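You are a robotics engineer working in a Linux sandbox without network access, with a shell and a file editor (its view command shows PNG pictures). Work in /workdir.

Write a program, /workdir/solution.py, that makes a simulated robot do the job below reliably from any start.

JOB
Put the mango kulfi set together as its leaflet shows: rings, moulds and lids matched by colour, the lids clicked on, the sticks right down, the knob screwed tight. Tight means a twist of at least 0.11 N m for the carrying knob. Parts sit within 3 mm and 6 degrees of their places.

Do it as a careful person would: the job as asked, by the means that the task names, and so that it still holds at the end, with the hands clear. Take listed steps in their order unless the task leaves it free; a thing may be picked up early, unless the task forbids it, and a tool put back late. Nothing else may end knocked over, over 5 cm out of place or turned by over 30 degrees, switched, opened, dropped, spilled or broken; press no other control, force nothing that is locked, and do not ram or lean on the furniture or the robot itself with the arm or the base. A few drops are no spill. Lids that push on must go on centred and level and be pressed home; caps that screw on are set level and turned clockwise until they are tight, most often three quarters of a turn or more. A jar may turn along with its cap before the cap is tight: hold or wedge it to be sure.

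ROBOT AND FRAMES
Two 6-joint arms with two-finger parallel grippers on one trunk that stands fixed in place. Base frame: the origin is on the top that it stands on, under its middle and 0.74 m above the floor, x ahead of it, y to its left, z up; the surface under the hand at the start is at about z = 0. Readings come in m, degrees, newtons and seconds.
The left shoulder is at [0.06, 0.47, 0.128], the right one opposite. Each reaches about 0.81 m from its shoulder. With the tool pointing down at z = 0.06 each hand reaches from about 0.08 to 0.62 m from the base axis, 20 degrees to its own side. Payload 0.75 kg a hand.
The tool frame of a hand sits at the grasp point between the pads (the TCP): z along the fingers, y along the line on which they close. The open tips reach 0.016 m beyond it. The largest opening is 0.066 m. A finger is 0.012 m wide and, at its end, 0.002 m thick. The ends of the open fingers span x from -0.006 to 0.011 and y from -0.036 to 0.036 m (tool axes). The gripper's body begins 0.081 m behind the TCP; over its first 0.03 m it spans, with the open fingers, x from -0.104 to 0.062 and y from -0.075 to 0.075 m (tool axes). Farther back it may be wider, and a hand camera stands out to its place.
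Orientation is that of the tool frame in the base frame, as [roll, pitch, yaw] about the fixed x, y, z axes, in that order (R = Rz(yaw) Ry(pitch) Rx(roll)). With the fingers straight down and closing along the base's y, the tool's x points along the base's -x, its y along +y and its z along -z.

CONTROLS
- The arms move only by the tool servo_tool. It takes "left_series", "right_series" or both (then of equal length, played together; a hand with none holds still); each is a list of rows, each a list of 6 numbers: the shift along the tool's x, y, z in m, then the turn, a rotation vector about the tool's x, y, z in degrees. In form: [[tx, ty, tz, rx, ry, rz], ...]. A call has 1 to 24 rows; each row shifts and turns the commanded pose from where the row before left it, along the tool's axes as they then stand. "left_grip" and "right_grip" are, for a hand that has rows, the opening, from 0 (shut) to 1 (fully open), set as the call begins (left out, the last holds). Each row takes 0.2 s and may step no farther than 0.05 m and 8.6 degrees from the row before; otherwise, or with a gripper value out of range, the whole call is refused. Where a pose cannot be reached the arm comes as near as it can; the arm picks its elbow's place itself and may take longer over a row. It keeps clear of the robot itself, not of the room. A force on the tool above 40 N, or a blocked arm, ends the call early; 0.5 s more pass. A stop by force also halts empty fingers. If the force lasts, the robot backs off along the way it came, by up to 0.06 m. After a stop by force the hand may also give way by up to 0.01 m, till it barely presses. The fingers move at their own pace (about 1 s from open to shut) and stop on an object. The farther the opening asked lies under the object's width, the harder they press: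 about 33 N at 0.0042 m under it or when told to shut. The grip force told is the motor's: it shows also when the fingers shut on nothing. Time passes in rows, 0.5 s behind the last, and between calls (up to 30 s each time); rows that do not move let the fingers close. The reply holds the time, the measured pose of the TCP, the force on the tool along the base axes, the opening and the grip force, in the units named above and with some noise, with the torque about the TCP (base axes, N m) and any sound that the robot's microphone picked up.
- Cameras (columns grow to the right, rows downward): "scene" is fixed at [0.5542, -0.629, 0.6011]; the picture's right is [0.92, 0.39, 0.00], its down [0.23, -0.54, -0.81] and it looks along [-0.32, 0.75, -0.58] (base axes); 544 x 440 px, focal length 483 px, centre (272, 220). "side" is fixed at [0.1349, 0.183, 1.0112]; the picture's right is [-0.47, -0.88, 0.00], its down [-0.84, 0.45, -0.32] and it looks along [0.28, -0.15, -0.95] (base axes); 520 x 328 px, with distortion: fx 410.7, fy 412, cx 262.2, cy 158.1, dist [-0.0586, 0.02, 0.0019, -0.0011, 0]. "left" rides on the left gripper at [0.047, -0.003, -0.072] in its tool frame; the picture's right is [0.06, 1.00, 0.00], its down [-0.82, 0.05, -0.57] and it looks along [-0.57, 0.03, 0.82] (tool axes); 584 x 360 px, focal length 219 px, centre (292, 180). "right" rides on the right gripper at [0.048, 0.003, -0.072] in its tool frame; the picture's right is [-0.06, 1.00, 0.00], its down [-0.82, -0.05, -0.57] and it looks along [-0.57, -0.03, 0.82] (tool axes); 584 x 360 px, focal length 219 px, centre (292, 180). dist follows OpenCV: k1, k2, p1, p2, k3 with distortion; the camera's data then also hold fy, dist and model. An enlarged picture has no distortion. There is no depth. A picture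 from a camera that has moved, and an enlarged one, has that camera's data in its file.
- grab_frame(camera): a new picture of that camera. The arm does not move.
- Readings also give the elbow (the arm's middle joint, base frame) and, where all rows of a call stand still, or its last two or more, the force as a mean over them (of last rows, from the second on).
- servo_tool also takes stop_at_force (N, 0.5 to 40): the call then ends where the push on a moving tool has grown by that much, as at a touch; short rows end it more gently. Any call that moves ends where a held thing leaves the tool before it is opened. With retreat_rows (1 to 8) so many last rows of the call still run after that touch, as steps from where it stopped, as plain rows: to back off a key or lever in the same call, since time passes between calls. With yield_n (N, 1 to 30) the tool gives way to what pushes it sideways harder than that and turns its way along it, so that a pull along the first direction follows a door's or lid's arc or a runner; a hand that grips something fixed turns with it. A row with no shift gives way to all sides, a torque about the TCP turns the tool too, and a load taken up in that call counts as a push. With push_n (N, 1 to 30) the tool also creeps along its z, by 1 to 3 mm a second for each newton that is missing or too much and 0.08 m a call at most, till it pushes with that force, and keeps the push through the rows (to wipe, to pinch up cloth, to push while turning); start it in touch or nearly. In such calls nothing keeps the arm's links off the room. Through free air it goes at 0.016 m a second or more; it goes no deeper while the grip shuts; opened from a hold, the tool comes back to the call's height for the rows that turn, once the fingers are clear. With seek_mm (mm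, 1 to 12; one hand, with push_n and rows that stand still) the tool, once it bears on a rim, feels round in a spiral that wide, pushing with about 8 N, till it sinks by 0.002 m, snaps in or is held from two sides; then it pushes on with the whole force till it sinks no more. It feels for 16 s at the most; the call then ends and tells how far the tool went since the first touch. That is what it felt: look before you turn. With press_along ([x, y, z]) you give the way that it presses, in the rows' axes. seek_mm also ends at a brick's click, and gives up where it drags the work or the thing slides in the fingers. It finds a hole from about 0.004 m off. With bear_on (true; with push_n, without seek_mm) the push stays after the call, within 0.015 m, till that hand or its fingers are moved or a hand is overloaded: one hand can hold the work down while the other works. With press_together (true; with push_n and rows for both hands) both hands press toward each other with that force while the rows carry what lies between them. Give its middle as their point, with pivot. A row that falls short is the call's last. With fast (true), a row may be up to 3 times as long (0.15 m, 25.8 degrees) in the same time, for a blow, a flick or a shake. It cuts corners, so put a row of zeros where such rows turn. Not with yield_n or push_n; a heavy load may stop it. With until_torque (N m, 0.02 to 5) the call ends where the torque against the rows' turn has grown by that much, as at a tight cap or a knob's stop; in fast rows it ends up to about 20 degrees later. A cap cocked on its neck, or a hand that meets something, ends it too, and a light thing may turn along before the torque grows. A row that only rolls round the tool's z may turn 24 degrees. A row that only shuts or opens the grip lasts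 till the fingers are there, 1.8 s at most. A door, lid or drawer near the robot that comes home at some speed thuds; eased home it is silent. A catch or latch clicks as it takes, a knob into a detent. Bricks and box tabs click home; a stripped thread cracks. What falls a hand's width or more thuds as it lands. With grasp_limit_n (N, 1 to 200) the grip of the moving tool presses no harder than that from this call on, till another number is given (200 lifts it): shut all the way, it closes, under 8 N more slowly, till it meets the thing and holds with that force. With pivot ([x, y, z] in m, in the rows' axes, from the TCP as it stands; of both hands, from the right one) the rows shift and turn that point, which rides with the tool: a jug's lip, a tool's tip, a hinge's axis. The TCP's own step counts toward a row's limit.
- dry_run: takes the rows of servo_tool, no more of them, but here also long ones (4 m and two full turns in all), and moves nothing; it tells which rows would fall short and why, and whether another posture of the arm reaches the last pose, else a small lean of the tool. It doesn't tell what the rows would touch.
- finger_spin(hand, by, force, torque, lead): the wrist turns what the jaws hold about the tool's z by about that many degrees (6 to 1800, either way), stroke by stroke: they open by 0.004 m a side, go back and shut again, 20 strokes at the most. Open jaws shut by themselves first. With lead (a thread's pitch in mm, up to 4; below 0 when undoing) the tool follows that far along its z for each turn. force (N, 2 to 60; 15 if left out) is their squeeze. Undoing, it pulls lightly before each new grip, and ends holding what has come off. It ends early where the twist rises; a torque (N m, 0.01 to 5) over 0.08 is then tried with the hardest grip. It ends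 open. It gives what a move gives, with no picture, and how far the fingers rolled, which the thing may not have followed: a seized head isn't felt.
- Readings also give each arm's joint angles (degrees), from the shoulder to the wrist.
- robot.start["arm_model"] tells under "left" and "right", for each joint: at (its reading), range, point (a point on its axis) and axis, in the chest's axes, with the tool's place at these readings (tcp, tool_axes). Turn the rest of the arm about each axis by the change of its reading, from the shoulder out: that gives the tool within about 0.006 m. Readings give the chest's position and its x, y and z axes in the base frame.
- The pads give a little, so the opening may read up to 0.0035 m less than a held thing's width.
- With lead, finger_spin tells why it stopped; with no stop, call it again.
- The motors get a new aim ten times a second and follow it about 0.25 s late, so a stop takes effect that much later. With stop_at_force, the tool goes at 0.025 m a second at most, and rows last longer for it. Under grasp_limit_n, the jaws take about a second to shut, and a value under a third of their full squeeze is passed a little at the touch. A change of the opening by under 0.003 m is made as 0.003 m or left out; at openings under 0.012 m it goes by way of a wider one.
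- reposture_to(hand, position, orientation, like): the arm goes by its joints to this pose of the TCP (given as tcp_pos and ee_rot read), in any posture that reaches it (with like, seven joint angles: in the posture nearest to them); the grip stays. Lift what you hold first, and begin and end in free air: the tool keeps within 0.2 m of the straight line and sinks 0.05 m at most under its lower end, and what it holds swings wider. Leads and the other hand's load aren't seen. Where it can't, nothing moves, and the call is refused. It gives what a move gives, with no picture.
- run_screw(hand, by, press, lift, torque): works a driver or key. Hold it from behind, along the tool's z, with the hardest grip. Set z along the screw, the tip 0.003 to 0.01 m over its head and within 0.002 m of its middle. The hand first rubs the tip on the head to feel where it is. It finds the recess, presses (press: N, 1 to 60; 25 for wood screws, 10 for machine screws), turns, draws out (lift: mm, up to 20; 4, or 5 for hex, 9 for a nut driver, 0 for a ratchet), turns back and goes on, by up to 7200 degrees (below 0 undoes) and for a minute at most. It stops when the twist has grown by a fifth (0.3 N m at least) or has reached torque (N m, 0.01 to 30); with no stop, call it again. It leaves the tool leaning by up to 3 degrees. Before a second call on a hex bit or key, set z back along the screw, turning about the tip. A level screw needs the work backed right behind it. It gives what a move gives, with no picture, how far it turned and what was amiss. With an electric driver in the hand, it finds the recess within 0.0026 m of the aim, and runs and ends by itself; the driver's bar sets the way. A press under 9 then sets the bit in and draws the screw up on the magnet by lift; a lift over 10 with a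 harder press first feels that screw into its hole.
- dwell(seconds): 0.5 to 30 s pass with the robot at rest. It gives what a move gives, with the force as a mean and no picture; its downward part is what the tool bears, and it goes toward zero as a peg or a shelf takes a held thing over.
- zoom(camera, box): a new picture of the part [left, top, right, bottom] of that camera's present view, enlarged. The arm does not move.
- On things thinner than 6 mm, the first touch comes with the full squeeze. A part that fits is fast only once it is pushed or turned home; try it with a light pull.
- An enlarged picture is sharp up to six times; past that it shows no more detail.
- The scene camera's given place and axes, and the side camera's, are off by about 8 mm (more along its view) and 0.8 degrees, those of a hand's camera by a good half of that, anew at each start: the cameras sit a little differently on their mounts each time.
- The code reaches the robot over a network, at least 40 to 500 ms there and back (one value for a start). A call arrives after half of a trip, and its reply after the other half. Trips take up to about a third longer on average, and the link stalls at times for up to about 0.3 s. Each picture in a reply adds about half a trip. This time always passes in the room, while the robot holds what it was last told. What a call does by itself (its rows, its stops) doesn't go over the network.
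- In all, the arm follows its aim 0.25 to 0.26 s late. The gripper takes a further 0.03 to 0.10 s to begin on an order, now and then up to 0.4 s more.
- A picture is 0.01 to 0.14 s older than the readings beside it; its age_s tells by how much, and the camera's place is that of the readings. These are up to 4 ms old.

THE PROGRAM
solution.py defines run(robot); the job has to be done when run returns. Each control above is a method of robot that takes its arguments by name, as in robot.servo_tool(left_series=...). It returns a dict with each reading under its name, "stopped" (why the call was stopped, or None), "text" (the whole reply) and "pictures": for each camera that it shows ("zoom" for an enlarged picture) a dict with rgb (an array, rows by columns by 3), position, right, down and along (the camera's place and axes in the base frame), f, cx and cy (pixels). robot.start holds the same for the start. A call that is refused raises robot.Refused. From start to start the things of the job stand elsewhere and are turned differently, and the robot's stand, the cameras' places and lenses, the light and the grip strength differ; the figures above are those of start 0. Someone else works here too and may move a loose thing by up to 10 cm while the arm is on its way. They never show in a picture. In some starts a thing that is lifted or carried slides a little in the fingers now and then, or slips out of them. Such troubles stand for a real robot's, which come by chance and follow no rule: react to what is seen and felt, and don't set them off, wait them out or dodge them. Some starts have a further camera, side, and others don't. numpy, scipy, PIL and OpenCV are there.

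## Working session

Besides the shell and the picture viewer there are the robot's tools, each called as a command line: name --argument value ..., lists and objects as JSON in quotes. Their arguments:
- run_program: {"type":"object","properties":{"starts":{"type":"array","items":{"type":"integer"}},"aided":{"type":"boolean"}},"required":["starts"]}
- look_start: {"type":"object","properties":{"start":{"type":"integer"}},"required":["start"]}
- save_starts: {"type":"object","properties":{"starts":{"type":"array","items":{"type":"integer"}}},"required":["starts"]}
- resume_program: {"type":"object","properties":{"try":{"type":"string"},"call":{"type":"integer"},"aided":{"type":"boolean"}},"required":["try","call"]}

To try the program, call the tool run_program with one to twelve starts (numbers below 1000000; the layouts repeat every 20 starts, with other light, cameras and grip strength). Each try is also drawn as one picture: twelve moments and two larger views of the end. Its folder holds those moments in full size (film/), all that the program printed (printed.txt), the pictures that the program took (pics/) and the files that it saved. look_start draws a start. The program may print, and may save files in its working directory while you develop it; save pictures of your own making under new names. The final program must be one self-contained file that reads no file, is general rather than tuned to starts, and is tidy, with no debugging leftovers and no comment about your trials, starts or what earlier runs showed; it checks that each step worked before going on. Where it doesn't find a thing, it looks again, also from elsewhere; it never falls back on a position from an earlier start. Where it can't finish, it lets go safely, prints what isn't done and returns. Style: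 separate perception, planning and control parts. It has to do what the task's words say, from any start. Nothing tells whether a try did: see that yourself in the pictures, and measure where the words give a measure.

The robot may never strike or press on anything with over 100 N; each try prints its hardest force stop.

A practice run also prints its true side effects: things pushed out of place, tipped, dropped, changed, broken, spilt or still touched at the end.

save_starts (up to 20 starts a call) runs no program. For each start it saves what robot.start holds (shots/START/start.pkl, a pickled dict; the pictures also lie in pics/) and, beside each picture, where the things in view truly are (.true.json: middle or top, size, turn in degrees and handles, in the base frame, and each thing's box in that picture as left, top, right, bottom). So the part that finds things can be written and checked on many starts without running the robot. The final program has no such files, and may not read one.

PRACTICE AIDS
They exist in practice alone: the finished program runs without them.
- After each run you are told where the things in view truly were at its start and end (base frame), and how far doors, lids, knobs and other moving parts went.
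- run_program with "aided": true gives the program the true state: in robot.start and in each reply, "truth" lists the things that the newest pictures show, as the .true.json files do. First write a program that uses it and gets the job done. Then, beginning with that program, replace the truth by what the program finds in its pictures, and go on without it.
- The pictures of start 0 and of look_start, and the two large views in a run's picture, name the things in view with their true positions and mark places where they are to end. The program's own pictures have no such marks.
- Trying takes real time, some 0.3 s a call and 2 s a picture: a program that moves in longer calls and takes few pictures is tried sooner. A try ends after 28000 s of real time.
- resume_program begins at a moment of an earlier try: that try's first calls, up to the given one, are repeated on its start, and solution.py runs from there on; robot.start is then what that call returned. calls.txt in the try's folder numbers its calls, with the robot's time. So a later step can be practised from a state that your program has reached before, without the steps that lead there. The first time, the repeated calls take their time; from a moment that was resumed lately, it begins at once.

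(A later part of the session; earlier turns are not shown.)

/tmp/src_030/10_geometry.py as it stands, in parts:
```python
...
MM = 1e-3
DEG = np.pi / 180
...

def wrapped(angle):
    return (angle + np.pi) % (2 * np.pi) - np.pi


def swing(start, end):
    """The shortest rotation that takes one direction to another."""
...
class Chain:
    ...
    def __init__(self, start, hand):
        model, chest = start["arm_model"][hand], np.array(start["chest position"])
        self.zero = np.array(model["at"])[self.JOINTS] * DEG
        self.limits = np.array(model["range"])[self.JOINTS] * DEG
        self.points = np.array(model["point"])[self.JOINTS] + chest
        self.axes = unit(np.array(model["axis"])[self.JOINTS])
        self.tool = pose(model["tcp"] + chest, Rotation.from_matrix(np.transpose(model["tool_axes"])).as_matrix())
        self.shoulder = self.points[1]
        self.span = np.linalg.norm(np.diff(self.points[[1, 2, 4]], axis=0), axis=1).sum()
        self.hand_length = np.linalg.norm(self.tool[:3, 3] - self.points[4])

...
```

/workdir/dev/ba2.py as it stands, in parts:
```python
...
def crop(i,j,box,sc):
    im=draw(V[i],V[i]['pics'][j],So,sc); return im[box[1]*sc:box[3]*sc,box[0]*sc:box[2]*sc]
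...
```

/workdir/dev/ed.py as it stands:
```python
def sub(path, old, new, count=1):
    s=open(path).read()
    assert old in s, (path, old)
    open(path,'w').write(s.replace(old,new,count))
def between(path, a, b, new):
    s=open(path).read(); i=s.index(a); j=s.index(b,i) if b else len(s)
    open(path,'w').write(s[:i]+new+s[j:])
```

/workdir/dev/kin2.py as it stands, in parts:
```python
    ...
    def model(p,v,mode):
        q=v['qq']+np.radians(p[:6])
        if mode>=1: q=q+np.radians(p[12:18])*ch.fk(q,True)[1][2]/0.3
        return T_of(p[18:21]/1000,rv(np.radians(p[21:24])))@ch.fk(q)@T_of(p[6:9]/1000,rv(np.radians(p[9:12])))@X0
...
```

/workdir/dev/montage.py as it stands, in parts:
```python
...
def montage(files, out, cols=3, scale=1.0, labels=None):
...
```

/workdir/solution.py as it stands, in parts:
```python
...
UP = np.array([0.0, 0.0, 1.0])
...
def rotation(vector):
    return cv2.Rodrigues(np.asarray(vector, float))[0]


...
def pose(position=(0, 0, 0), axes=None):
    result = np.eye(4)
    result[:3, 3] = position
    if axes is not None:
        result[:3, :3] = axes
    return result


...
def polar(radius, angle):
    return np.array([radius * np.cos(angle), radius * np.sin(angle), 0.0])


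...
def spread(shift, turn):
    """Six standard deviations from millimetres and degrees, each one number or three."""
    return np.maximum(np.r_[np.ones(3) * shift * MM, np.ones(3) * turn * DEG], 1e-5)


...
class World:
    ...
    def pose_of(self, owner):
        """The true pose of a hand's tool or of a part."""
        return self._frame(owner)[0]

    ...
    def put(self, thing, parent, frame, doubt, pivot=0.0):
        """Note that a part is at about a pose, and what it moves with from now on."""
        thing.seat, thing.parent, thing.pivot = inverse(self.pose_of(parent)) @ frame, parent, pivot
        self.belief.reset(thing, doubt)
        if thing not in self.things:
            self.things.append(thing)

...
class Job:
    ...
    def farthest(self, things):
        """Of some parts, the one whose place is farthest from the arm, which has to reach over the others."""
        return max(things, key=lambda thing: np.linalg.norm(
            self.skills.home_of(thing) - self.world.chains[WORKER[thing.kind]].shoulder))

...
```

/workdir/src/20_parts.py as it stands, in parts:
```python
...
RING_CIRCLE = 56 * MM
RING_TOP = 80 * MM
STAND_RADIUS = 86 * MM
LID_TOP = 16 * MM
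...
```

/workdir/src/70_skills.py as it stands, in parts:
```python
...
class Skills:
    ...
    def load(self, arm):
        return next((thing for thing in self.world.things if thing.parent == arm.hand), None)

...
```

```bash
cd /workdir && grep -n "wrapped\|RING_TOP\|\.limits" src/* dev/*.py | head; python3 - <<'EOF'
def sub(path, old, new):
    s=open(path).read()
    assert s.count(old)==1, (path, old, s.count(old))
    open(path,'w').write(s.replace(old,new))
sub('/workdir/src/10_geometry.py','''def wrapped(angle):
    return (angle + np.pi) % (2 * np.pi) - np.pi


''','')
sub('/workdir/src/10_geometry.py','''        self.limits = np.array(model["range"])[self.JOINTS] * DEG
''','')
sub('/workdir/src/20_parts.py','RING_TOP = 80 * MM\n','')
EOF
./build.sh; cat dev/harness.py dev/full.py; cat sum.py
```

```text
src/10_geometry.py:73:def wrapped(angle):
src/10_geometry.py:110:        self.limits = np.array(model["range"])[self.JOINTS] * DEG
src/20_parts.py:8:RING_TOP = 80 * MM
1667 solution.py
"dev: runs src with logging, overlays and checkpoints."
import glob,sys,pickle,json,time,os,traceback
from lib import *
import lib
class Spy:
    def __init__(s,robot,n=0): s.r=robot; s.start=robot.start; s.n=n; s.Refused=robot.Refused; s.log=[]; s.shots={}; s.tried=[]
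    def __getattr__(s,name):
        if name.startswith('__'): raise AttributeError(name)
        f=getattr(s.r,name)
        def call(**k):
            r=f(**k); s.n+=1
            if name=='grab_frame': s.shots[k['camera']]=r['pictures'][k['camera']]
            s.log.append((s.n,name,k,{a:b for a,b in r.items() if a!='pictures'}))
            extra=[l for l in r['text'].split('\n') if not l.startswith(('clock','left_','right_','chest','left joints','right joints','stops so far','head pan','hardest press'))]
            if name!='grab_frame' and extra: print(f'   [{s.n}] >>',' | '.join(extra))
            return r
        return call
def fmt(x): return '['+' '.join(f'{v:.1f}' for v in np.ravel(x))+']'
def instrument(spy):
    os.makedirs('ov',exist_ok=True)
    def wrap(cls,name,post,pre=None):
        if not hasattr(cls,name): return
        f=getattr(cls,name)
        def g(self,*a,**k):
            p=pre(self,*a,**k) if pre else None; t=time.time()
            try: out=f(self,*a,**k)
            except Trouble as e:
                if not getattr(e,'told',0): print(f'   [{spy.n}] !! {name}: {e}'); e.told=1
                raise
            m=post(self,out,p,*a,**k)
            if m is not None: print(f'   [{spy.n}] {name}',m, f'({time.time()-t:.0f}s)' if cls is lib.Sight and time.time()-t>1.5 else '')
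            return out
        setattr(cls,name,g)
    def looked(self,out,p,picture,*a,**k):
        pics=picture if isinstance(picture,list) else [picture]; picture=pics[0]
        if len(pics)>1: cv2.imwrite(f"ov/{spy.n:03d}s.jpg",overlay(self.world,pics[1],2)[...,::-1])
        w=self.world; cv2.imwrite(f'ov/{spy.n:03d}.jpg',overlay(w,picture,2)[...,::-1])
        held=[f' held {fmt(gap(inverse(w.pose_of(t.parent))@w.pose_of(t),h)*np.r_[[1e3]*3,[1/DEG]*3])}' for t,h in p.items()]
        return picture.hand[0]+' '+(','.join(sorted(t.name[:2]+t.kind[:3] for t in out)) if isinstance(out,set) else str(out))+''.join(held)+' '+' '.join(spy.tried.pop(0) for _ in range(len(spy.tried)))
    def before(self,picture,*a,**k):
        w=self.world
        pics=picture if isinstance(picture,list) else [picture]
        if not os.path.exists(f'ov/{spy.n:03d}.pkl'): pickle.dump((self,[(spy.shots[p.hand],p.hand,p.opening) for p in pics]),open(f'ov/{spy.n:03d}.pkl','wb'))
        return {t:inverse(w.pose_of(t.parent))@w.pose_of(t) for t in w.things if t.parent in HANDS}
    for name in ('search','follow','search_fallen'): wrap(lib.Sight,name,looked,before)
    def tried(s,o,p,*a): spy.tried.append(f'{100*o[0].mean():.0f}/{len(o[0])}')
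    wrap(lib.World,'try_out',tried)
    wrap(lib.Arm,'settle',lambda s,o,p,goal,point=PAD,*a,**k: f'{spy.n-p[0]}x {fmt(p[1]/MM)}->{fmt(s.miss(goal,point)/MM)}' if spy.n>p[0] else None,lambda s,goal,point=PAD,*a,**k:(spy.n,s.miss(goal,point)))
    wrap(lib.Arm,'press',lambda s,o,p,n: f'{n} F{fmt(s.force)} z{s.tool[2,3]/MM:.1f}')
    wrap(lib.Arm,'grip',lambda s,o,p,opening,squeeze=200: f'shut {s.opening/MM:.1f}' if squeeze==18 else None)
    wrap(lib.Arm,'twist',lambda s,o,p,n: f'{o} {spy.n-p}x T{s.reply[s.hand+"_ft_torque"][2]}',lambda s,n: spy.n)
    def off(s,t): a=s.offset(t); return f'{t.name} off {a[0]/MM:.1f} z {a[1]/MM:.1f} tilt {a[2]/DEG:.1f}'
    S=lib.Skills
    wrap(S,'grip',lambda s,o,p,arm,t,*a: f'{t.name} at {fmt(s.world.pose_of(t)[:3,3]/MM)} open {arm.opening/MM:.1f} head {heading_of(arm.tool)/DEG:.0f} tilt {180-tilt_of(arm.tool)/DEG:.0f} clear {s.planner.clearance(carry(arm.tool,gripper_points(arm.opening+.015)),[t])/MM:.0f}')
    wrap(S,'lower',lambda s,o,p,arm,t,*a: off(s,t)+f' F{fmt(arm.force)} head {heading_of(arm.tool)/DEG%360:.0f}')
    wrap(S,'thread',lambda s,o,p,arm,t,*a: off(s,t)+f' F{fmt(arm.force)} head {heading_of(arm.tool)/DEG%360:.0f}')
    wrap(S,'see_held',lambda s,o,p,arm,t,*a,**k: f'tip {fmt(rotation(-heading_of(arm.tool)*UP)@(s.world.pose_of(t)[:3,3]-s.home_of(t,DEPTH[t.kind]))/MM)}' if t.kind!='mould' else None)
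    wrap(S,'inspect',lambda s,o,p,arm,t: off(s,t))
    wrap(S,'stroke',lambda s,o,p,arm,t,firm,push: f'firm {firm} tight {o} roll {arm.joints[5]/DEG:.0f} at {fmt(s.world.pose_of(s.stand)[:2,3]/MM)} yaw {bearing(s.world.pose_of(s.stand)[:3,0])/DEG:.1f}')
    wrap(S,'slide_stand',lambda s,o,p,arm: f'{fmt(s.world.pose_of(s.stand)[:3,3]/MM)}')
    for name in ('find','back_off','survey','aim','place','put_back','press_home','tighten'): wrap(S,name,lambda *a,**k: None)
def save(job,spy,k):
    arms=job.skills.arms.values()
    for a in arms: a.robot=None; a.reply={x:y for x,y in a.reply.items() if x!='pictures'}
    pickle.dump((job,k),open(f'ck_{spy.n:03d}.pkl','wb'))
    for a in arms: a.robot=spy
def run(robot,resume=None,last=99,after=None,skip=0):
    np.set_printoptions(precision=4,suppress=True,linewidth=170)
    k0=0; spy=Spy(robot); old=sys.stdout; sys.stdout=open('out.txt','w',buffering=1)
    instrument(spy)
    if resume:
        job,k0=pickle.load(open('/workdir/runs/'+resume,'rb')); k0+=skip; spy.n=int(resume.split('_')[-1][:-4])
        for a in job.skills.arms.values(): a.robot=spy; a.clicked=False; a.world.__dict__.setdefault('openings',{})[a.hand]=a.opening
        job.skills.sight.stand=job.stand
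    else: job=Job(spy)
    try:
        for k,step in enumerate(job.steps()):
            if k<k0 or k>last: continue
            t=time.time(); step(); print(f'== step {k} done at call {spy.n}, {time.time()-t:.0f}s'); save(job,spy,k+1)
        if after: after(job,spy)
        elif last==99: job.finish()
    except Exception:
        traceback.print_exc(file=sys.stdout)
        try: save(job,spy,k); job.finish()
        except Exception: traceback.print_exc(file=sys.stdout)
    pickle.dump(spy.log,open('log.pkl','wb'))
    sys.stdout=old
import sys; sys.path.insert(0,'/workdir/dev')
import harness
def run(robot): harness.run(robot)
"compact summary of a batch: python3 sum.py NNN"
import sys,glob,re
for d in sorted(glob.glob(f'/workdir/runs/{sys.argv[1]}_*'),key=lambda d:int(d.split('start')[1])):
    L=open(d+'/out.txt').read().split('\n'); out=[]
    for l in L:
        m=re.search(r'held \[(.*?)\]',l)
        odd=('!!' in l or 'Trouble' in l and 'lib.' in l or 'Error' in l or 'Not done' in l or ('>>' in l and 'snap' not in l and 'torque grew' not in l and 'touch' not in l and 'head pan' not in l) or 'search_fallen' in l
             or (m and max(abs(float(x)) for x in m.group(1).split()[1:])>2.5) or (' search ' in l and int(re.search(r'\[(\d+)\]',l).group(1))>50) or 'settle 8x' in l)
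        if odd: out.append(re.sub(r'follow (.) \S* held',r'follow \1 held',l.strip())[:170])
    spot=[l for l in L if 'slide_stand' in l][:1]
    steps=[l for l in L if l.startswith('== step')]
    print('#',d.split('/')[-1],'OK' if 'The set is put together.' in L else 'FAIL',steps[-1] if steps else '',spot[0].split('slide_stand')[1] if spot else '')
    n=int(sys.argv[2]) if len(sys.argv)>2 else 8
    for l in out[:n]: print('    ',l)
    if len(out)>n: print('     ...',len(out)-n,'more')
```

run_program --starts '[104,105,106,107,108,109]'

```text
start 104: the program ran to its end; ended at 1220 s after 641 calls; force stops 0; side effects: none; picture: runs/031_start104/film.png
truly, at the start (base frame, m): kulfi stand middle [0.381, 0.048, 0.047], turned -88.0 degrees; red kulfi mould middle [0.422, 0.346, 0.045], turned -78.0 degrees; yellow kulfi mould middle [0.326, 0.368, 0.045], turned -78.0 degrees; green kulfi mould middle [0.406, 0.425, 0.045], turned -78.0 degrees; blue kulfi mould middle [0.438, 0.268, 0.045], turned -78.0 degrees; white kulfi mould middle [0.342, 0.289, 0.045], turned -78.0 degrees; bamboo stick middle [0.424, -0.097, 0.069], turned -91.0 degrees; bamboo stick middle [0.423, -0.142, 0.069], turned -91.0 degrees; bamboo stick middle [0.423, -0.187, 0.069], turned -91.0 degrees; bamboo stick middle [0.422, -0.232, 0.069], turned -91.0 degrees; bamboo stick middle [0.421, -0.277, 0.069], turned -91.0 degrees; red mould lid middle [0.326, -0.266, 0.015], turned -91.0 degrees; yellow mould lid middle [0.329, -0.106, 0.015], turned -91.0 degrees; green mould lid middle [0.243, -0.144, 0.015], turned -91.0 degrees; blue mould lid middle [0.328, -0.186, 0.015], turned -91.0 degrees; white mould lid middle [0.242, -0.224, 0.015],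 turned -91.0 degrees
truly, at the end (base frame, m): kulfi stand middle [0.172, 0.029, 0.047], turned -102.0 degrees; red kulfi mould middle [0.117, 0.041, 0.055], turned -148.0 degrees; yellow kulfi mould middle [0.145, -0.019, 0.055], turned -144.0 degrees; green kulfi mould middle [0.209, -0.013, 0.055], turned -141.0 degrees; blue kulfi mould middle [0.223, 0.051, 0.055], turned -125.0 degrees; white kulfi mould middle [0.167, 0.085, 0.055], turned -125.0 degrees; bamboo stick middle [0.167, 0.085, 0.083], turned -5.0 degrees; bamboo stick middle [0.224, 0.052, 0.083], turned -13.0 degrees; bamboo stick middle [0.117, 0.041, 0.083], turned -2.0 degrees; bamboo stick middle [0.209, -0.013, 0.083], turned 1.0 degrees; bamboo stick middle [0.145, -0.019, 0.083], turned -9.0 degrees; red mould lid middle [0.117, 0.041, 0.095], turned -20.0 degrees; yellow mould lid middle [0.145, -0.019, 0.095], turned -102.0 degrees; green mould lid middle [0.209, -0.013, 0.095], turned -100.0 degrees; blue mould lid middle [0.223, 0.051, 0.095], turned -88.0 degrees; white mould lid middle [0.167, 0.085, 0.095], turned -70.0 degrees
The set is put together.

start 105: the program ran to its end; ended at 1105 s after 633 calls; force stops 0; side effects: none; picture: runs/031_start105/film.png
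truly, at the start (base frame, m): kulfi stand middle [0.338, 0.066, 0.047], turned -91.0 degrees; red kulfi mould middle [0.426, 0.305, 0.045], turned -96.0 degrees; yellow kulfi mould middle [0.34, 0.354, 0.045], turned -96.0 degrees; green kulfi mould middle [0.434, 0.384, 0.045], turned -96.0 degrees; blue kulfi mould middle [0.417, 0.225, 0.045], turned -96.0 degrees; white kulfi mould middle [0.332, 0.275, 0.045], turned -96.0 degrees; bamboo stick middle [0.436, -0.102, 0.069], turned -90.0 degrees; bamboo stick middle [0.435, -0.147, 0.069], turned -90.0 degrees; bamboo stick middle [0.435, -0.192, 0.069], turned -90.0 degrees; bamboo stick middle [0.435, -0.237, 0.069], turned -90.0 degrees; bamboo stick middle [0.434, -0.282, 0.069], turned -90.0 degrees; red mould lid middle [0.34, -0.271, 0.015], turned -90.0 degrees; yellow mould lid middle [0.341, -0.111, 0.015], turned -90.0 degrees; green mould lid middle [0.255, -0.151, 0.015], turned -90.0 degrees; blue mould lid middle [0.34, -0.191, 0.015], turned -90.0 degrees; white mould lid middle [0.255, -0.231, 0.015], turned -90.0 degrees
truly, at the end (base frame, m): kulfi stand middle [0.194, 0.026, 0.047], turned -102.0 degrees; red kulfi mould middle [0.14, 0.038, 0.055], turned -152.0 degrees; yellow kulfi mould middle [0.167, -0.022, 0.055], turned -155.0 degrees; green kulfi mould middle [0.232, -0.015, 0.055], turned -147.0 degrees; blue kulfi mould middle [0.245, 0.05, 0.055], turned -129.0 degrees; white kulfi mould middle [0.189, 0.081, 0.055], turned -132.0 degrees; bamboo stick middle [0.189, 0.081, 0.083], turned -9.0 degrees; bamboo stick middle [0.245, 0.05, 0.083], turned -14.0 degrees; bamboo stick middle [0.141, 0.038, 0.083], turned -3.0 degrees; bamboo stick middle [0.232, -0.015, 0.083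], turned -1.0 degrees; bamboo stick middle [0.167, -0.022, 0.083], turned -10.0 degrees; red mould lid middle [0.14, 0.038, 0.095], turned -16.0 degrees; yellow mould lid middle [0.167, -0.022, 0.095], turned -115.0 degrees; green mould lid middle [0.232, -0.015, 0.095], turned -90.0 degrees; blue mould lid middle [0.245, 0.05, 0.095], turned -65.0 degrees; white mould lid middle [0.189, 0.081, 0.095], turned -50.0 degrees
The set is put together.

start 106: the program ran to its end; ended at 1100 s after 653 calls; force stops 0; side effects: none; picture: runs/031_start106/film.png
truly, at the start (base frame, m): kulfi stand middle [0.305, 0.065, 0.047], turned -41.0 degrees; red kulfi mould middle [0.45, 0.33, 0.045], turned -90.0 degrees; yellow kulfi mould middle [0.36, 0.37, 0.045], turned -90.0 degrees; green kulfi mould middle [0.45, 0.41, 0.045], turned -90.0 degrees; blue kulfi mould middle [0.45, 0.25, 0.045], turned -90.0 degrees; white kulfi mould middle [0.36, 0.29, 0.045], turned -90.0 degrees; bamboo stick middle [0.456, -0.113, 0.069], turned -88.0 degrees; bamboo stick middle [0.457, -0.158, 0.069], turned -88.0 degrees; bamboo stick middle [0.459, -0.203, 0.069], turned -88.0 degrees; bamboo stick middle [0.461, -0.248, 0.069], turned -88.0 degrees; bamboo stick middle [0.462, -0.293, 0.069], turned -88.0 degrees; red mould lid middle [0.367, -0.287, 0.015], turned -88.0 degrees; yellow mould lid middle [0.361, -0.127, 0.015], turned -88.0 degrees; green mould lid middle [0.278, -0.17, 0.015], turned -88.0 degrees; blue mould lid middle [0.364, -0.207, 0.015], turned -88.0 degrees; white mould lid middle [0.281, -0.25, 0.015], turned -88.0 degrees
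truly, at the end (base frame, m): kulfi stand middle [0.179, 0.014, 0.047], turned -42.0 degrees; red kulfi mould middle [0.142, -0.027, 0.055], turned -144.0 degrees; yellow kulfi mould middle [0.208, -0.034, 0.055], turned -151.0 degrees; green kulfi mould middle [0.234, 0.025, 0.055], turned -145.0 degrees; blue kulfi mould middle [0.185, 0.07, 0.055], turned -138.0 degrees; white kulfi mould middle [0.128, 0.036, 0.055], turned -141.0 degrees; bamboo stick middle [0.184, 0.07, 0.083], turned -6.0 degrees; bamboo stick middle [0.234, 0.026, 0.083], turned 1.0 degrees; bamboo stick middle [0.129, 0.036, 0.083], turned -1.0 degrees; bamboo stick middle [0.209, -0.034, 0.083], turned -9.0 degrees; bamboo stick middle [0.142, -0.027, 0.083], turned -4.0 degrees; red mould lid middle [0.142, -0.027, 0.095], turned -10.0 degrees; yellow mould lid middle [0.208, -0.034, 0.095], turned -53.0 degrees; green mould lid middle [0.234, 0.025, 0.095], turned -55.0 degrees; blue mould lid middle [0.185, 0.07, 0.095], turned -7.0 degrees; white mould lid middle [0.128, 0.036, 0.095], turned -51.0 degrees
The set is put together.

start 107: the program ran to its end; ended at 1157 s after 633 calls; force stops 0; side effects: none; picture: runs/031_start107/film.png
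truly, at the start (base frame, m): kulfi stand middle [0.34, 0.058, 0.047], turned -102.0 degrees; red kulfi mould middle [0.439, 0.326, 0.045], turned -92.0 degrees; yellow kulfi mould middle [0.35, 0.369, 0.045], turned -92.0 degrees; green kulfi mould middle [0.441, 0.406, 0.045], turned -92.0 degrees; blue kulfi mould middle [0.437, 0.246, 0.045], turned -92.0 degrees; white kulfi mould middle [0.348, 0.289, 0.045], turned -92.0 degrees; bamboo stick middle [0.423, -0.102, 0.069], turned -89.0 degrees; bamboo stick middle [0.424, -0.147, 0.069], turned -89.0 degrees; bamboo stick middle [0.425, -0.192, 0.069], turned -89.0 degrees; bamboo stick middle [0.426, -0.237, 0.069], turned -89.0 degrees; red mould lid middle [0.332, -0.274, 0.015], turned -89.0 degrees; yellow mould lid middle [0.328, -0.114, 0.015], turned -89.0 degrees; green mould lid middle [0.244, -0.156, 0.015], turned -89.0 degrees; blue mould lid middle [0.33, -0.194, 0.015], turned -89.0 degrees; white mould lid middle [0.246, -0.236, 0.015], turned -89.0 degrees; carrying knob middle [0.259, 0.331, 0.05], turned -92.0 degrees
truly, at the end (base frame, m): kulfi stand middle [0.181, 0.022, 0.047], turned -105.0 degrees; red kulfi mould middle [0.127, 0.036, 0.055], turned -156.0 degrees; yellow kulfi mould middle [0.151, -0.024, 0.055], turned -154.0 degrees; green kulfi mould middle [0.217, -0.021, 0.055], turned -150.0 degrees; blue kulfi mould middle [0.234, 0.043, 0.055], turned -131.0 degrees; white kulfi mould middle [0.177, 0.079, 0.055], turned -138.0 degrees; bamboo stick middle [0.178, 0.078, 0.083], turned -8.0 degrees; bamboo stick middle [0.234, 0.044, 0.083], turned -15.0 degrees; bamboo stick middle [0.128, 0.036, 0.083], turned 10.0 degrees; bamboo stick middle [0.218, -0.02,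 0.083], turned -14.0 degrees; bamboo stick middle [0.152, -0.025, 0.083], turned -10.0 degrees; red mould lid middle [0.127, 0.036, 0.095], turned -20.0 degrees; yellow mould lid middle [0.151, -0.024, 0.095], turned -112.0 degrees; green mould lid middle [0.217, -0.021, 0.095], turned -97.0 degrees; blue mould lid middle [0.234, 0.043, 0.095], turned -80.0 degrees; white mould lid middle [0.177, 0.079, 0.095], turned -52.0 degrees
The set is put together.

start 108: the program ran to its end; ended at 1172 s after 647 calls; force stops 0; side effects: none; picture: runs/031_start108/film.png
truly, at the start (base frame, m): kulfi stand middle [0.35, 0.055, 0.047], turned -71.0 degrees; red kulfi mould middle [0.415, 0.325, 0.045], turned -91.0 degrees; yellow kulfi mould middle [0.326, 0.367, 0.045], turned -91.0 degrees; green kulfi mould middle [0.416, 0.405, 0.045], turned -91.0 degrees; blue kulfi mould middle [0.413, 0.245, 0.045], turned -91.0 degrees; white kulfi mould middle [0.324, 0.287, 0.045], turned -91.0 degrees; bamboo stick middle [0.455, -0.11, 0.069], turned -90.0 degrees; bamboo stick middle [0.455, -0.155, 0.069], turned -90.0 degrees; bamboo stick middle [0.455, -0.2, 0.069], turned -90.0 degrees; bamboo stick middle [0.455, -0.245, 0.069], turned -90.0 degrees; bamboo stick middle [0.455, -0.29, 0.069], turned -90.0 degrees; red mould lid middle [0.36, -0.28, 0.015], turned -90.0 degrees; yellow mould lid middle [0.36, -0.12, 0.015], turned -90.0 degrees; green mould lid middle [0.275, -0.16, 0.015], turned -90.0 degrees; blue mould lid middle [0.36, -0.2, 0.015], turned -90.0 degrees; white mould lid middle [0.275, -0.24, 0.015], turned -90.0 degrees
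truly, at the end (base frame, m): kulfi stand middle [0.186, 0.019, 0.047], turned -77.0 degrees; red kulfi mould middle [0.132, 0.006, 0.055], turned -161.0 degrees; yellow kulfi mould middle [0.182, -0.037, 0.055], turned -158.0 degrees; green kulfi mould middle [0.237, -0.003, 0.055], turned -157.0 degrees; blue kulfi mould middle [0.222, 0.061, 0.055], turned -133.0 degrees; white kulfi mould middle [0.158, 0.066, 0.055], turned -140.0 degrees; bamboo stick middle [0.222, 0.06, 0.083], turned -18.0 degrees; bamboo stick middle [0.158, 0.067, 0.083], turned -13.0 degrees; bamboo stick middle [0.237, -0.003, 0.083], turned -7.0 degrees; bamboo stick middle [0.132, 0.006, 0.083], turned -12.0 degrees; bamboo stick middle [0.183, -0.037, 0.083], turned -20.0 degrees; red mould lid middle [0.132, 0.006, 0.095], turned -9.0 degrees; yellow mould lid middle [0.182, -0.037, 0.095], turned -19.0 degrees; green mould lid middle [0.237, -0.003, 0.095], turned -84.0 degrees; blue mould lid middle [0.222, 0.061, 0.095], turned -124.0 degrees; white mould lid middle [0.158, 0.066, 0.095], turned -94.0 degrees
The set is put together.

start 109: the program ran to its end; ended at 1061 s after 641 calls; force stops 0; side effects: none; picture: runs/031_start109/film.png
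truly, at the start (base frame, m): kulfi stand middle [0.33, 0.055, 0.047], turned -5.0 degrees; red kulfi mould middle [0.43, 0.321, 0.045], turned -82.0 degrees; yellow kulfi mould middle [0.336, 0.349, 0.045], turned -82.0 degrees; green kulfi mould middle [0.419, 0.401, 0.045], turned -82.0 degrees; blue kulfi mould middle [0.441, 0.242, 0.045], turned -82.0 degrees; white kulfi mould middle [0.346, 0.27, 0.045], turned -82.0 degrees; bamboo stick middle [0.413, -0.098, 0.069], turned -86.0 degrees; bamboo stick middle [0.416, -0.143, 0.069], turned -86.0 degrees; bamboo stick middle [0.419, -0.188, 0.069], turned -86.0 degrees; bamboo stick middle [0.422, -0.233, 0.069], turned -86.0 degrees; bamboo stick middle [0.425, -0.278, 0.069], turned -86.0 degrees; red mould lid middle [0.329, -0.274, 0.015], turned -86.0 degrees; yellow mould lid middle [0.319, -0.115, 0.015], turned -86.0 degrees; green mould lid middle [0.237, -0.16, 0.015], turned -86.0 degrees; blue mould lid middle [0.324, -0.194, 0.015], turned -86.0 degrees; white mould lid middle [0.242, -0.24, 0.015], turned -86.0 degrees
truly, at the end (base frame, m): kulfi stand middle [0.199, 0.018, 0.047], turned -16.0 degrees; red kulfi mould middle [0.185, -0.036, 0.055], turned -137.0 degrees; yellow kulfi mould middle [0.247, -0.013, 0.055], turned -132.0 degrees; green kulfi mould middle [0.243, 0.054, 0.055], turned -140.0 degrees; blue kulfi mould middle [0.18, 0.071, 0.055], turned -130.0 degrees; white kulfi mould middle [0.143, 0.017, 0.055], turned -132.0 degrees; bamboo stick middle [0.243, 0.053, 0.083], turned -15.0 degrees; bamboo stick middle [0.18, 0.072, 0.083], turned -7.0 degrees; bamboo stick middle [0.247, -0.014, 0.083], turned -3.0 degrees; bamboo stick middle [0.144, 0.017, 0.083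], turned -7.0 degrees; bamboo stick middle [0.186, -0.036, 0.083], turned -13.0 degrees; red mould lid middle [0.185, -0.036, 0.095], turned -20.0 degrees; yellow mould lid middle [0.247, -0.013, 0.095], turned -106.0 degrees; green mould lid middle [0.243, 0.054, 0.095], turned -78.0 degrees; blue mould lid middle [0.18, 0.071, 0.095], turned -150.0 degrees; white mould lid middle [0.143, 0.017, 0.095], turned -61.0 degrees
The set is put together.
```

View /workdir/runs/031_start104/film.png

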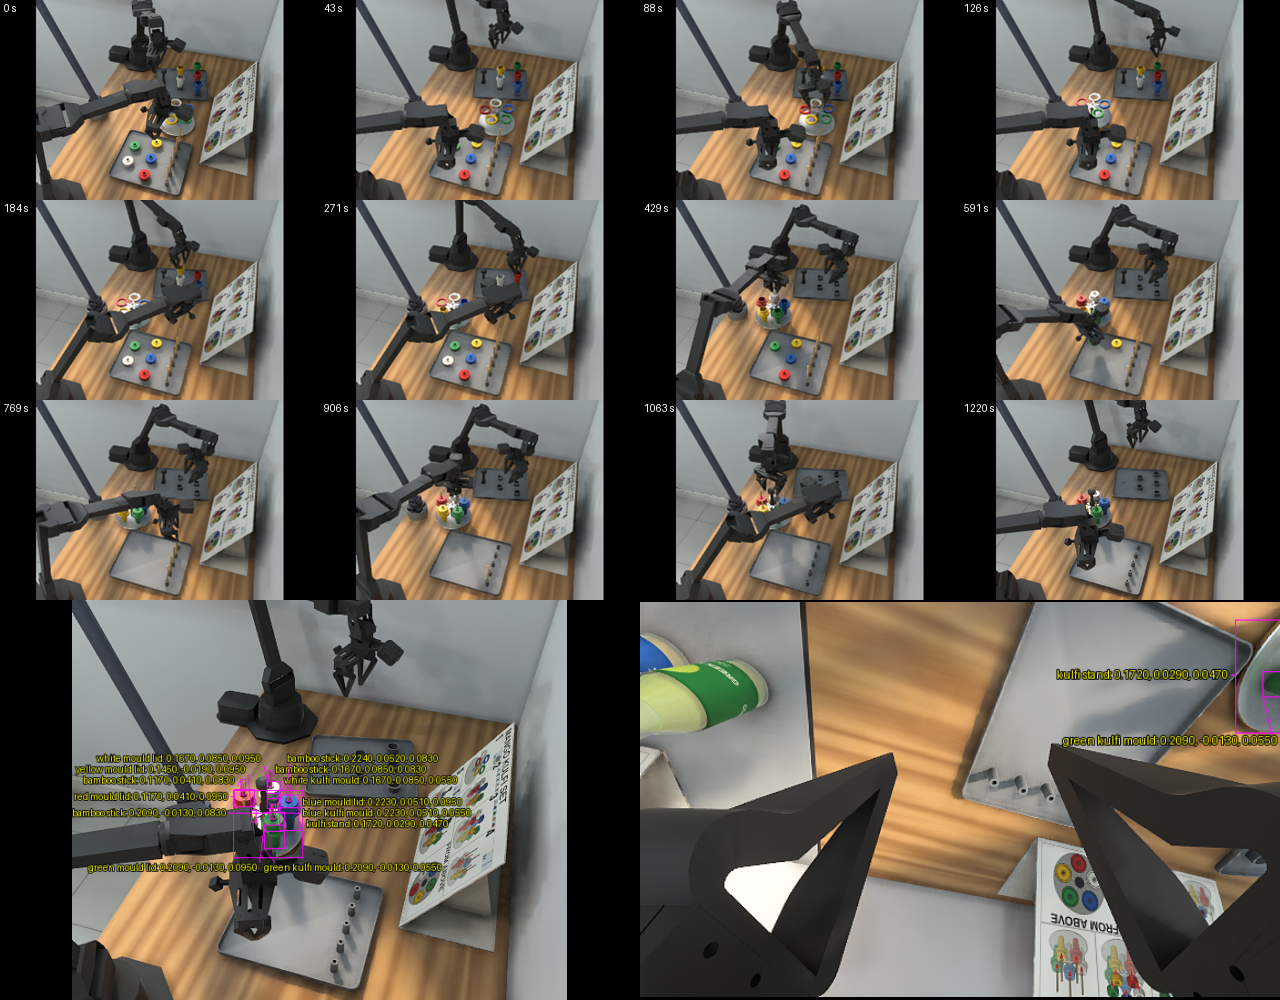

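```bash
cd /workdir && cp solution.py /workdir/dev/solution_031.py && ls runs/031_start104 runs/031_start104/film && tail -n 12 runs/031_start104/calls.txt | cut -c1-200
```

```text
runs/031_start104:
calls.txt
film
film.png
pics
printed.txt
solution.py

runs/031_start104/film:
00_0s.png
01_43s.png
02_88s.png
03_126s.png
04_184s.png
05_271s.png
06_429s.png
07_591s.png
08_769s.png
09_906s.png
10_1063s.png
11_1220s.png
630 1195.1 s servo_tool
631 1196.5 s servo_tool
632 1196.8 s grab_frame
633 1197.3 s grab_frame
634 1199.5 s servo_tool
635 1200.5 s servo_tool
636 1202.9 s servo_tool
637 1203.9 s servo_tool
638 1209.6 s servo_tool
639 1210.6 s servo_tool
640 1216.2 s servo_tool
641 1219.9 s servo_tool
```

```bash
cd /workdir
ls runs/031_start104/pics | tail -8; cat montage.py; cat runs/031_start104/pics/$(ls runs/031_start104/pics | grep json | tail -1) | head -c 600
```

```text
680_left.json
680_left.png
681_right.json
681_right.png
689_left.json
689_left.png
690_right.json
690_right.png
import sys, numpy as np
from PIL import Image, ImageDraw
def montage(files, out, cols=3, scale=1.0, labels=None):
    ims=[Image.open(f).convert('RGB') if isinstance(f,str) else Image.fromarray(f) for f in files]
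    if scale!=1: ims=[i.resize((int(i.width*scale),int(i.height*scale)),Image.LANCZOS) for i in ims]
    w=max(i.width for i in ims); h=max(i.height for i in ims)
    rows=(len(ims)+cols-1)//cols
    M=Image.new('RGB',(w*cols,h*rows))
    for k,i in enumerate(ims):
        M.paste(i,((k%cols)*w,(k//cols)*h))
        ImageDraw.Draw(M).text(((k%cols)*w+3,(k//cols)*h+3),(labels[k] if labels else (files[k][-28:] if isinstance(files[k],str) else str(k))),fill=(255,0,255))
    M.save(out)
if __name__=='__main__':
    montage(sys.argv[4:],sys.argv[1],int(sys.argv[2]),float(sys.argv[3]))
{"position": [0.4613, -0.1302, 0.2511], "right": [-0.495, -0.8678, -0.0426], "down": [-0.4651, 0.2232, 0.8567], "along": [-0.7339, 0.4439, -0.514], "f": 219.3, "cx": 292.0, "cy": 180.0, "age_s": 0.044}
```

```bash
cd /workdir && cat > dev/endviews.py <<'EOF'
"montage of the last side view of each run of a batch, enlarged round the set: python3 dev/endviews.py NNN"
import sys,glob,json,numpy as np
sys.path.insert(0,'/workdir')
from PIL import Image
from montage import montage
ims=[];labels=[]
for d in sorted(glob.glob(f'/workdir/runs/{sys.argv[1]}_*'),key=lambda d:int(d.split('start')[1])):
    f=sorted(glob.glob(d+'/pics/*_right.png'),key=lambda f:int(f.split('/')[-1].split('_')[0]))[-1]
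    c=json.load(open(f[:-3]+'json')); p=np.array([.18,.025,.09])-c['position']
    u=292+c['f']*(p@c['right'])/(p@c['along']); v=180+c['f']*(p@c['down'])/(p@c['along'])
    ims.append(np.array(Image.open(f).convert('RGB').crop((int(u-70),int(v-75),int(u+70),int(v+65))))); labels.append(d.split('/')[-1])
montage(ims,'/workdir/view/end.png',3 if len(ims)<7 else 4,3 if len(ims)<7 else 2.5,labels)
EOF
python3 dev/endviews.py 031
```

```text
(no output)
```

View /workdir/view/end.png

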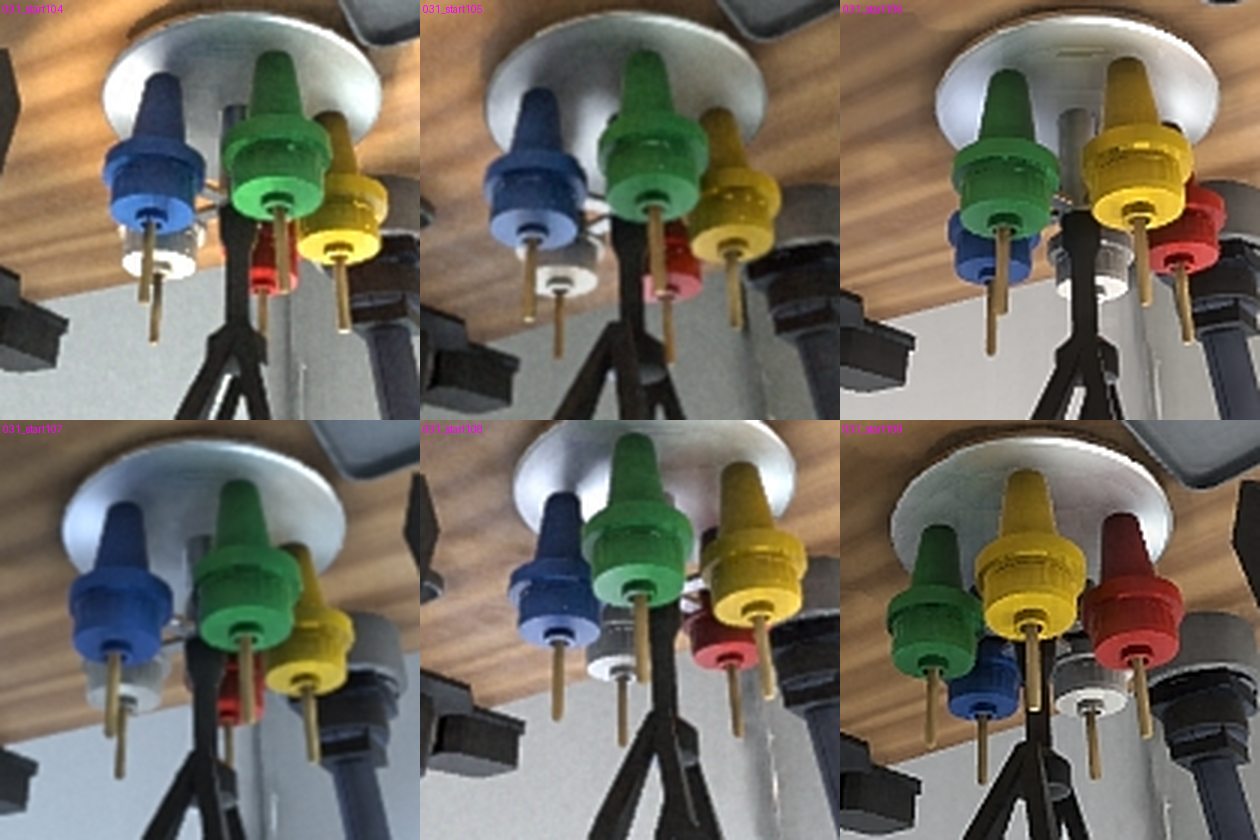

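```bash
cd /workdir && for d in runs/02[1-9]_* runs/030_*; do [ -f $d/out.txt ] || continue; awk -v d=$(basename $d) '/ search /{split($1,a,/[\[\]]/); if (a[2]>50) printf "%s %s %s %s; ", (n++?"":d), $1,$3,$4} END{if(n) print ""}' $d/out.txt; done | cut -c1-220; cat dev/res.sh; cat dev/lib.py | head -40
```

```text
021_start25 [226] r yelid; 
021_start27 [437] l ststa; 
021_start31 [150] r grlid; 
022_start32 [379] l ststa;  [408] l ststa;  [435] l ststa;  [461] l ststa; 
024_start33 [59] l ststa; 
024_start35 [194] r whlid;  [542] l ststa;  [551] l ststa; 
024_start36 [57] l ststa; 
026_start41 [180] r ststa; 
026_start42 [184] r ststa; 
026_start43 [360] r ststa; 
026_start53 [274] r ;  [276] r relid; 
027_start48 [494] r ;  [496] r basti;  [518] r basti;  [520] r ;  [522] r ;  [524] r basti;  [526] r ;  [528] r ;  [530] r ;  [532] r basti;  [534] r ;  [537] r basti;  [539] r ;  [541] r basti;  [543] r ;  [545] r ;  [5
027_start73 [61] l held;  [100] l held;  [105] l basti; 
028_start50 [603] l ;  [605] l ;  [607] l ;  [609] l ;  [611] l ;  [613] l ;  [615] l ;  [617] l ;  [619] l ;  [621] l ;  [630] l ;  [632] l ;  [634] l ;  [636] l ;  [638] l ;  [640] l ;  [642] l ;  [644] l ;  [646] l ; 
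028_start52 [358] r ;  [360] r ;  [362] r ;  [365] r grlid; 
029_start50 [196] r grlid;  [207] r blkno;  [211] r ststa;  [216] r held;  [220] r ststa;  [225] r held;  [229] r ststa;  [234] r held;  [238] r ststa;  [243] r ststa; 
029_start57 [174] r bllid,yelid; 
029_start58 [177] r bllid,grlid,yelid;  [548] l ststa; 
030_start50 [217] r ;  [293] r whlid;  [295] r whlid; 
030_start61 [280] r yelid; 
#!/bin/bash
# dev/res.sh NNN_startS CALL [last]
cat > /workdir/solution.py <<EOT
import sys; sys.path.insert(0,'/workdir/dev')
import harness
def run(robot): harness.run(robot,resume='$1/ck_$2.pkl',last=${3:-99})
EOT
"dev: loads the src parts into one namespace"
import glob,sys,pickle,json,time
sys.path.insert(0,'/workdir/dev')
for _f in sorted(glob.glob('/workdir/src/[0-9]*.py')): exec(compile(open(_f).read(),_f,'exec'))
from montage import montage
np.set_printoptions(precision=3,suppress=True,linewidth=170)
def overlay(world,pic,sc=1,rgb=None):
    im=np.clip(pic.image,0,255).astype(np.uint8); im[pic.clear<.5]=im[pic.clear<.5]//2+np.array([0,0,60],np.uint8)
    im=cv2.resize(im,None,fx=sc,fy=sc,interpolation=cv2.INTER_CUBIC)
    for t,(fr,rows) in world.visible_edges(pic).items():
        uv=np.round((pic.trace(fr,rows)[0]+.5)*sc-.5).astype(int)
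        for (a,b),k in zip(uv,rows[:,9]): im[b:b+1+(sc>1),a:a+1+(sc>1)]=(255,0,255) if k else (0,255,255)
    return im
def truth(s):
    T={}
    for c in ['scene','left','right','side']:
        for t in json.load(open(f'/workdir/shots/{s}/pics/000_{c}.true.json'))['things']: T[(t['name'],tuple(t['centre']))]=t
    return list(T.values())
def look(path):
    "state before a logged look: (sight, picture) or, for new logs, (sight, [pictures])"
    d=pickle.load(open(path,'rb')); sight=d[0]
    if len(d)==2: return sight,[Picture(shot,hand,sight.world.joints[hand],opening) for shot,hand,opening in d[1]]
    return sight,Picture(d[1],d[2],sight.world.joints[d[2]],d[3])
```

```bash
cd /workdir && python3 - <<'EOF'
import sys; sys.path.insert(0,'dev')
from ed import sub
sub('dev/harness.py',"def run(robot,resume=None,last=99,after=None,skip=0):","def run(robot,resume=None,last=99,after=None,skip=0,tweak=None):")
sub('dev/harness.py',"            t=time.time(); step();","            if tweak: tweak(job,k,spy)\n            t=time.time(); step();")
EOF
cat > dev/t_moved.py <<'EOF'
import sys; sys.path.insert(0,'/workdir/dev')
import harness
from lib import *
def tweak(job,k,spy):
    w=job.world; rng=np.random.default_rng(int(abs(w.pose_of(job.stand)[0,3])*1e6)+k if job.stand in w.things else 0)
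    def jolt(t,far,yaw=0):
        d=polar(rng.uniform(.04,far),rng.uniform(0,7)); f=w.pose_of(t)
        w.put(t,None,pose(f[:3,3]+d,rotation(yaw*DEG*UP)@f[:3,:3]),spread((.5,.5,0),(0,0,.3 if yaw else 0))); print('## jolt',t.name,(d/MM).round(),yaw)
    if k==4: jolt(job.farthest([t for t in job.moulds if t not in job.done]),.1)
    if k in(6,10,15): jolt(job.stand,.1,rng.uniform(-25,25))
    if k==11: jolt(job.farthest([t for t in job.lids if t not in job.done]),.1)
    if k==18: jolt(job.knob,.1); jolt(job.stand,.1,rng.uniform(-25,25))
def run(robot): harness.run(robot,tweak=tweak)
EOF
cp dev/t_moved.py solution.py
```

```text
(no output)
```

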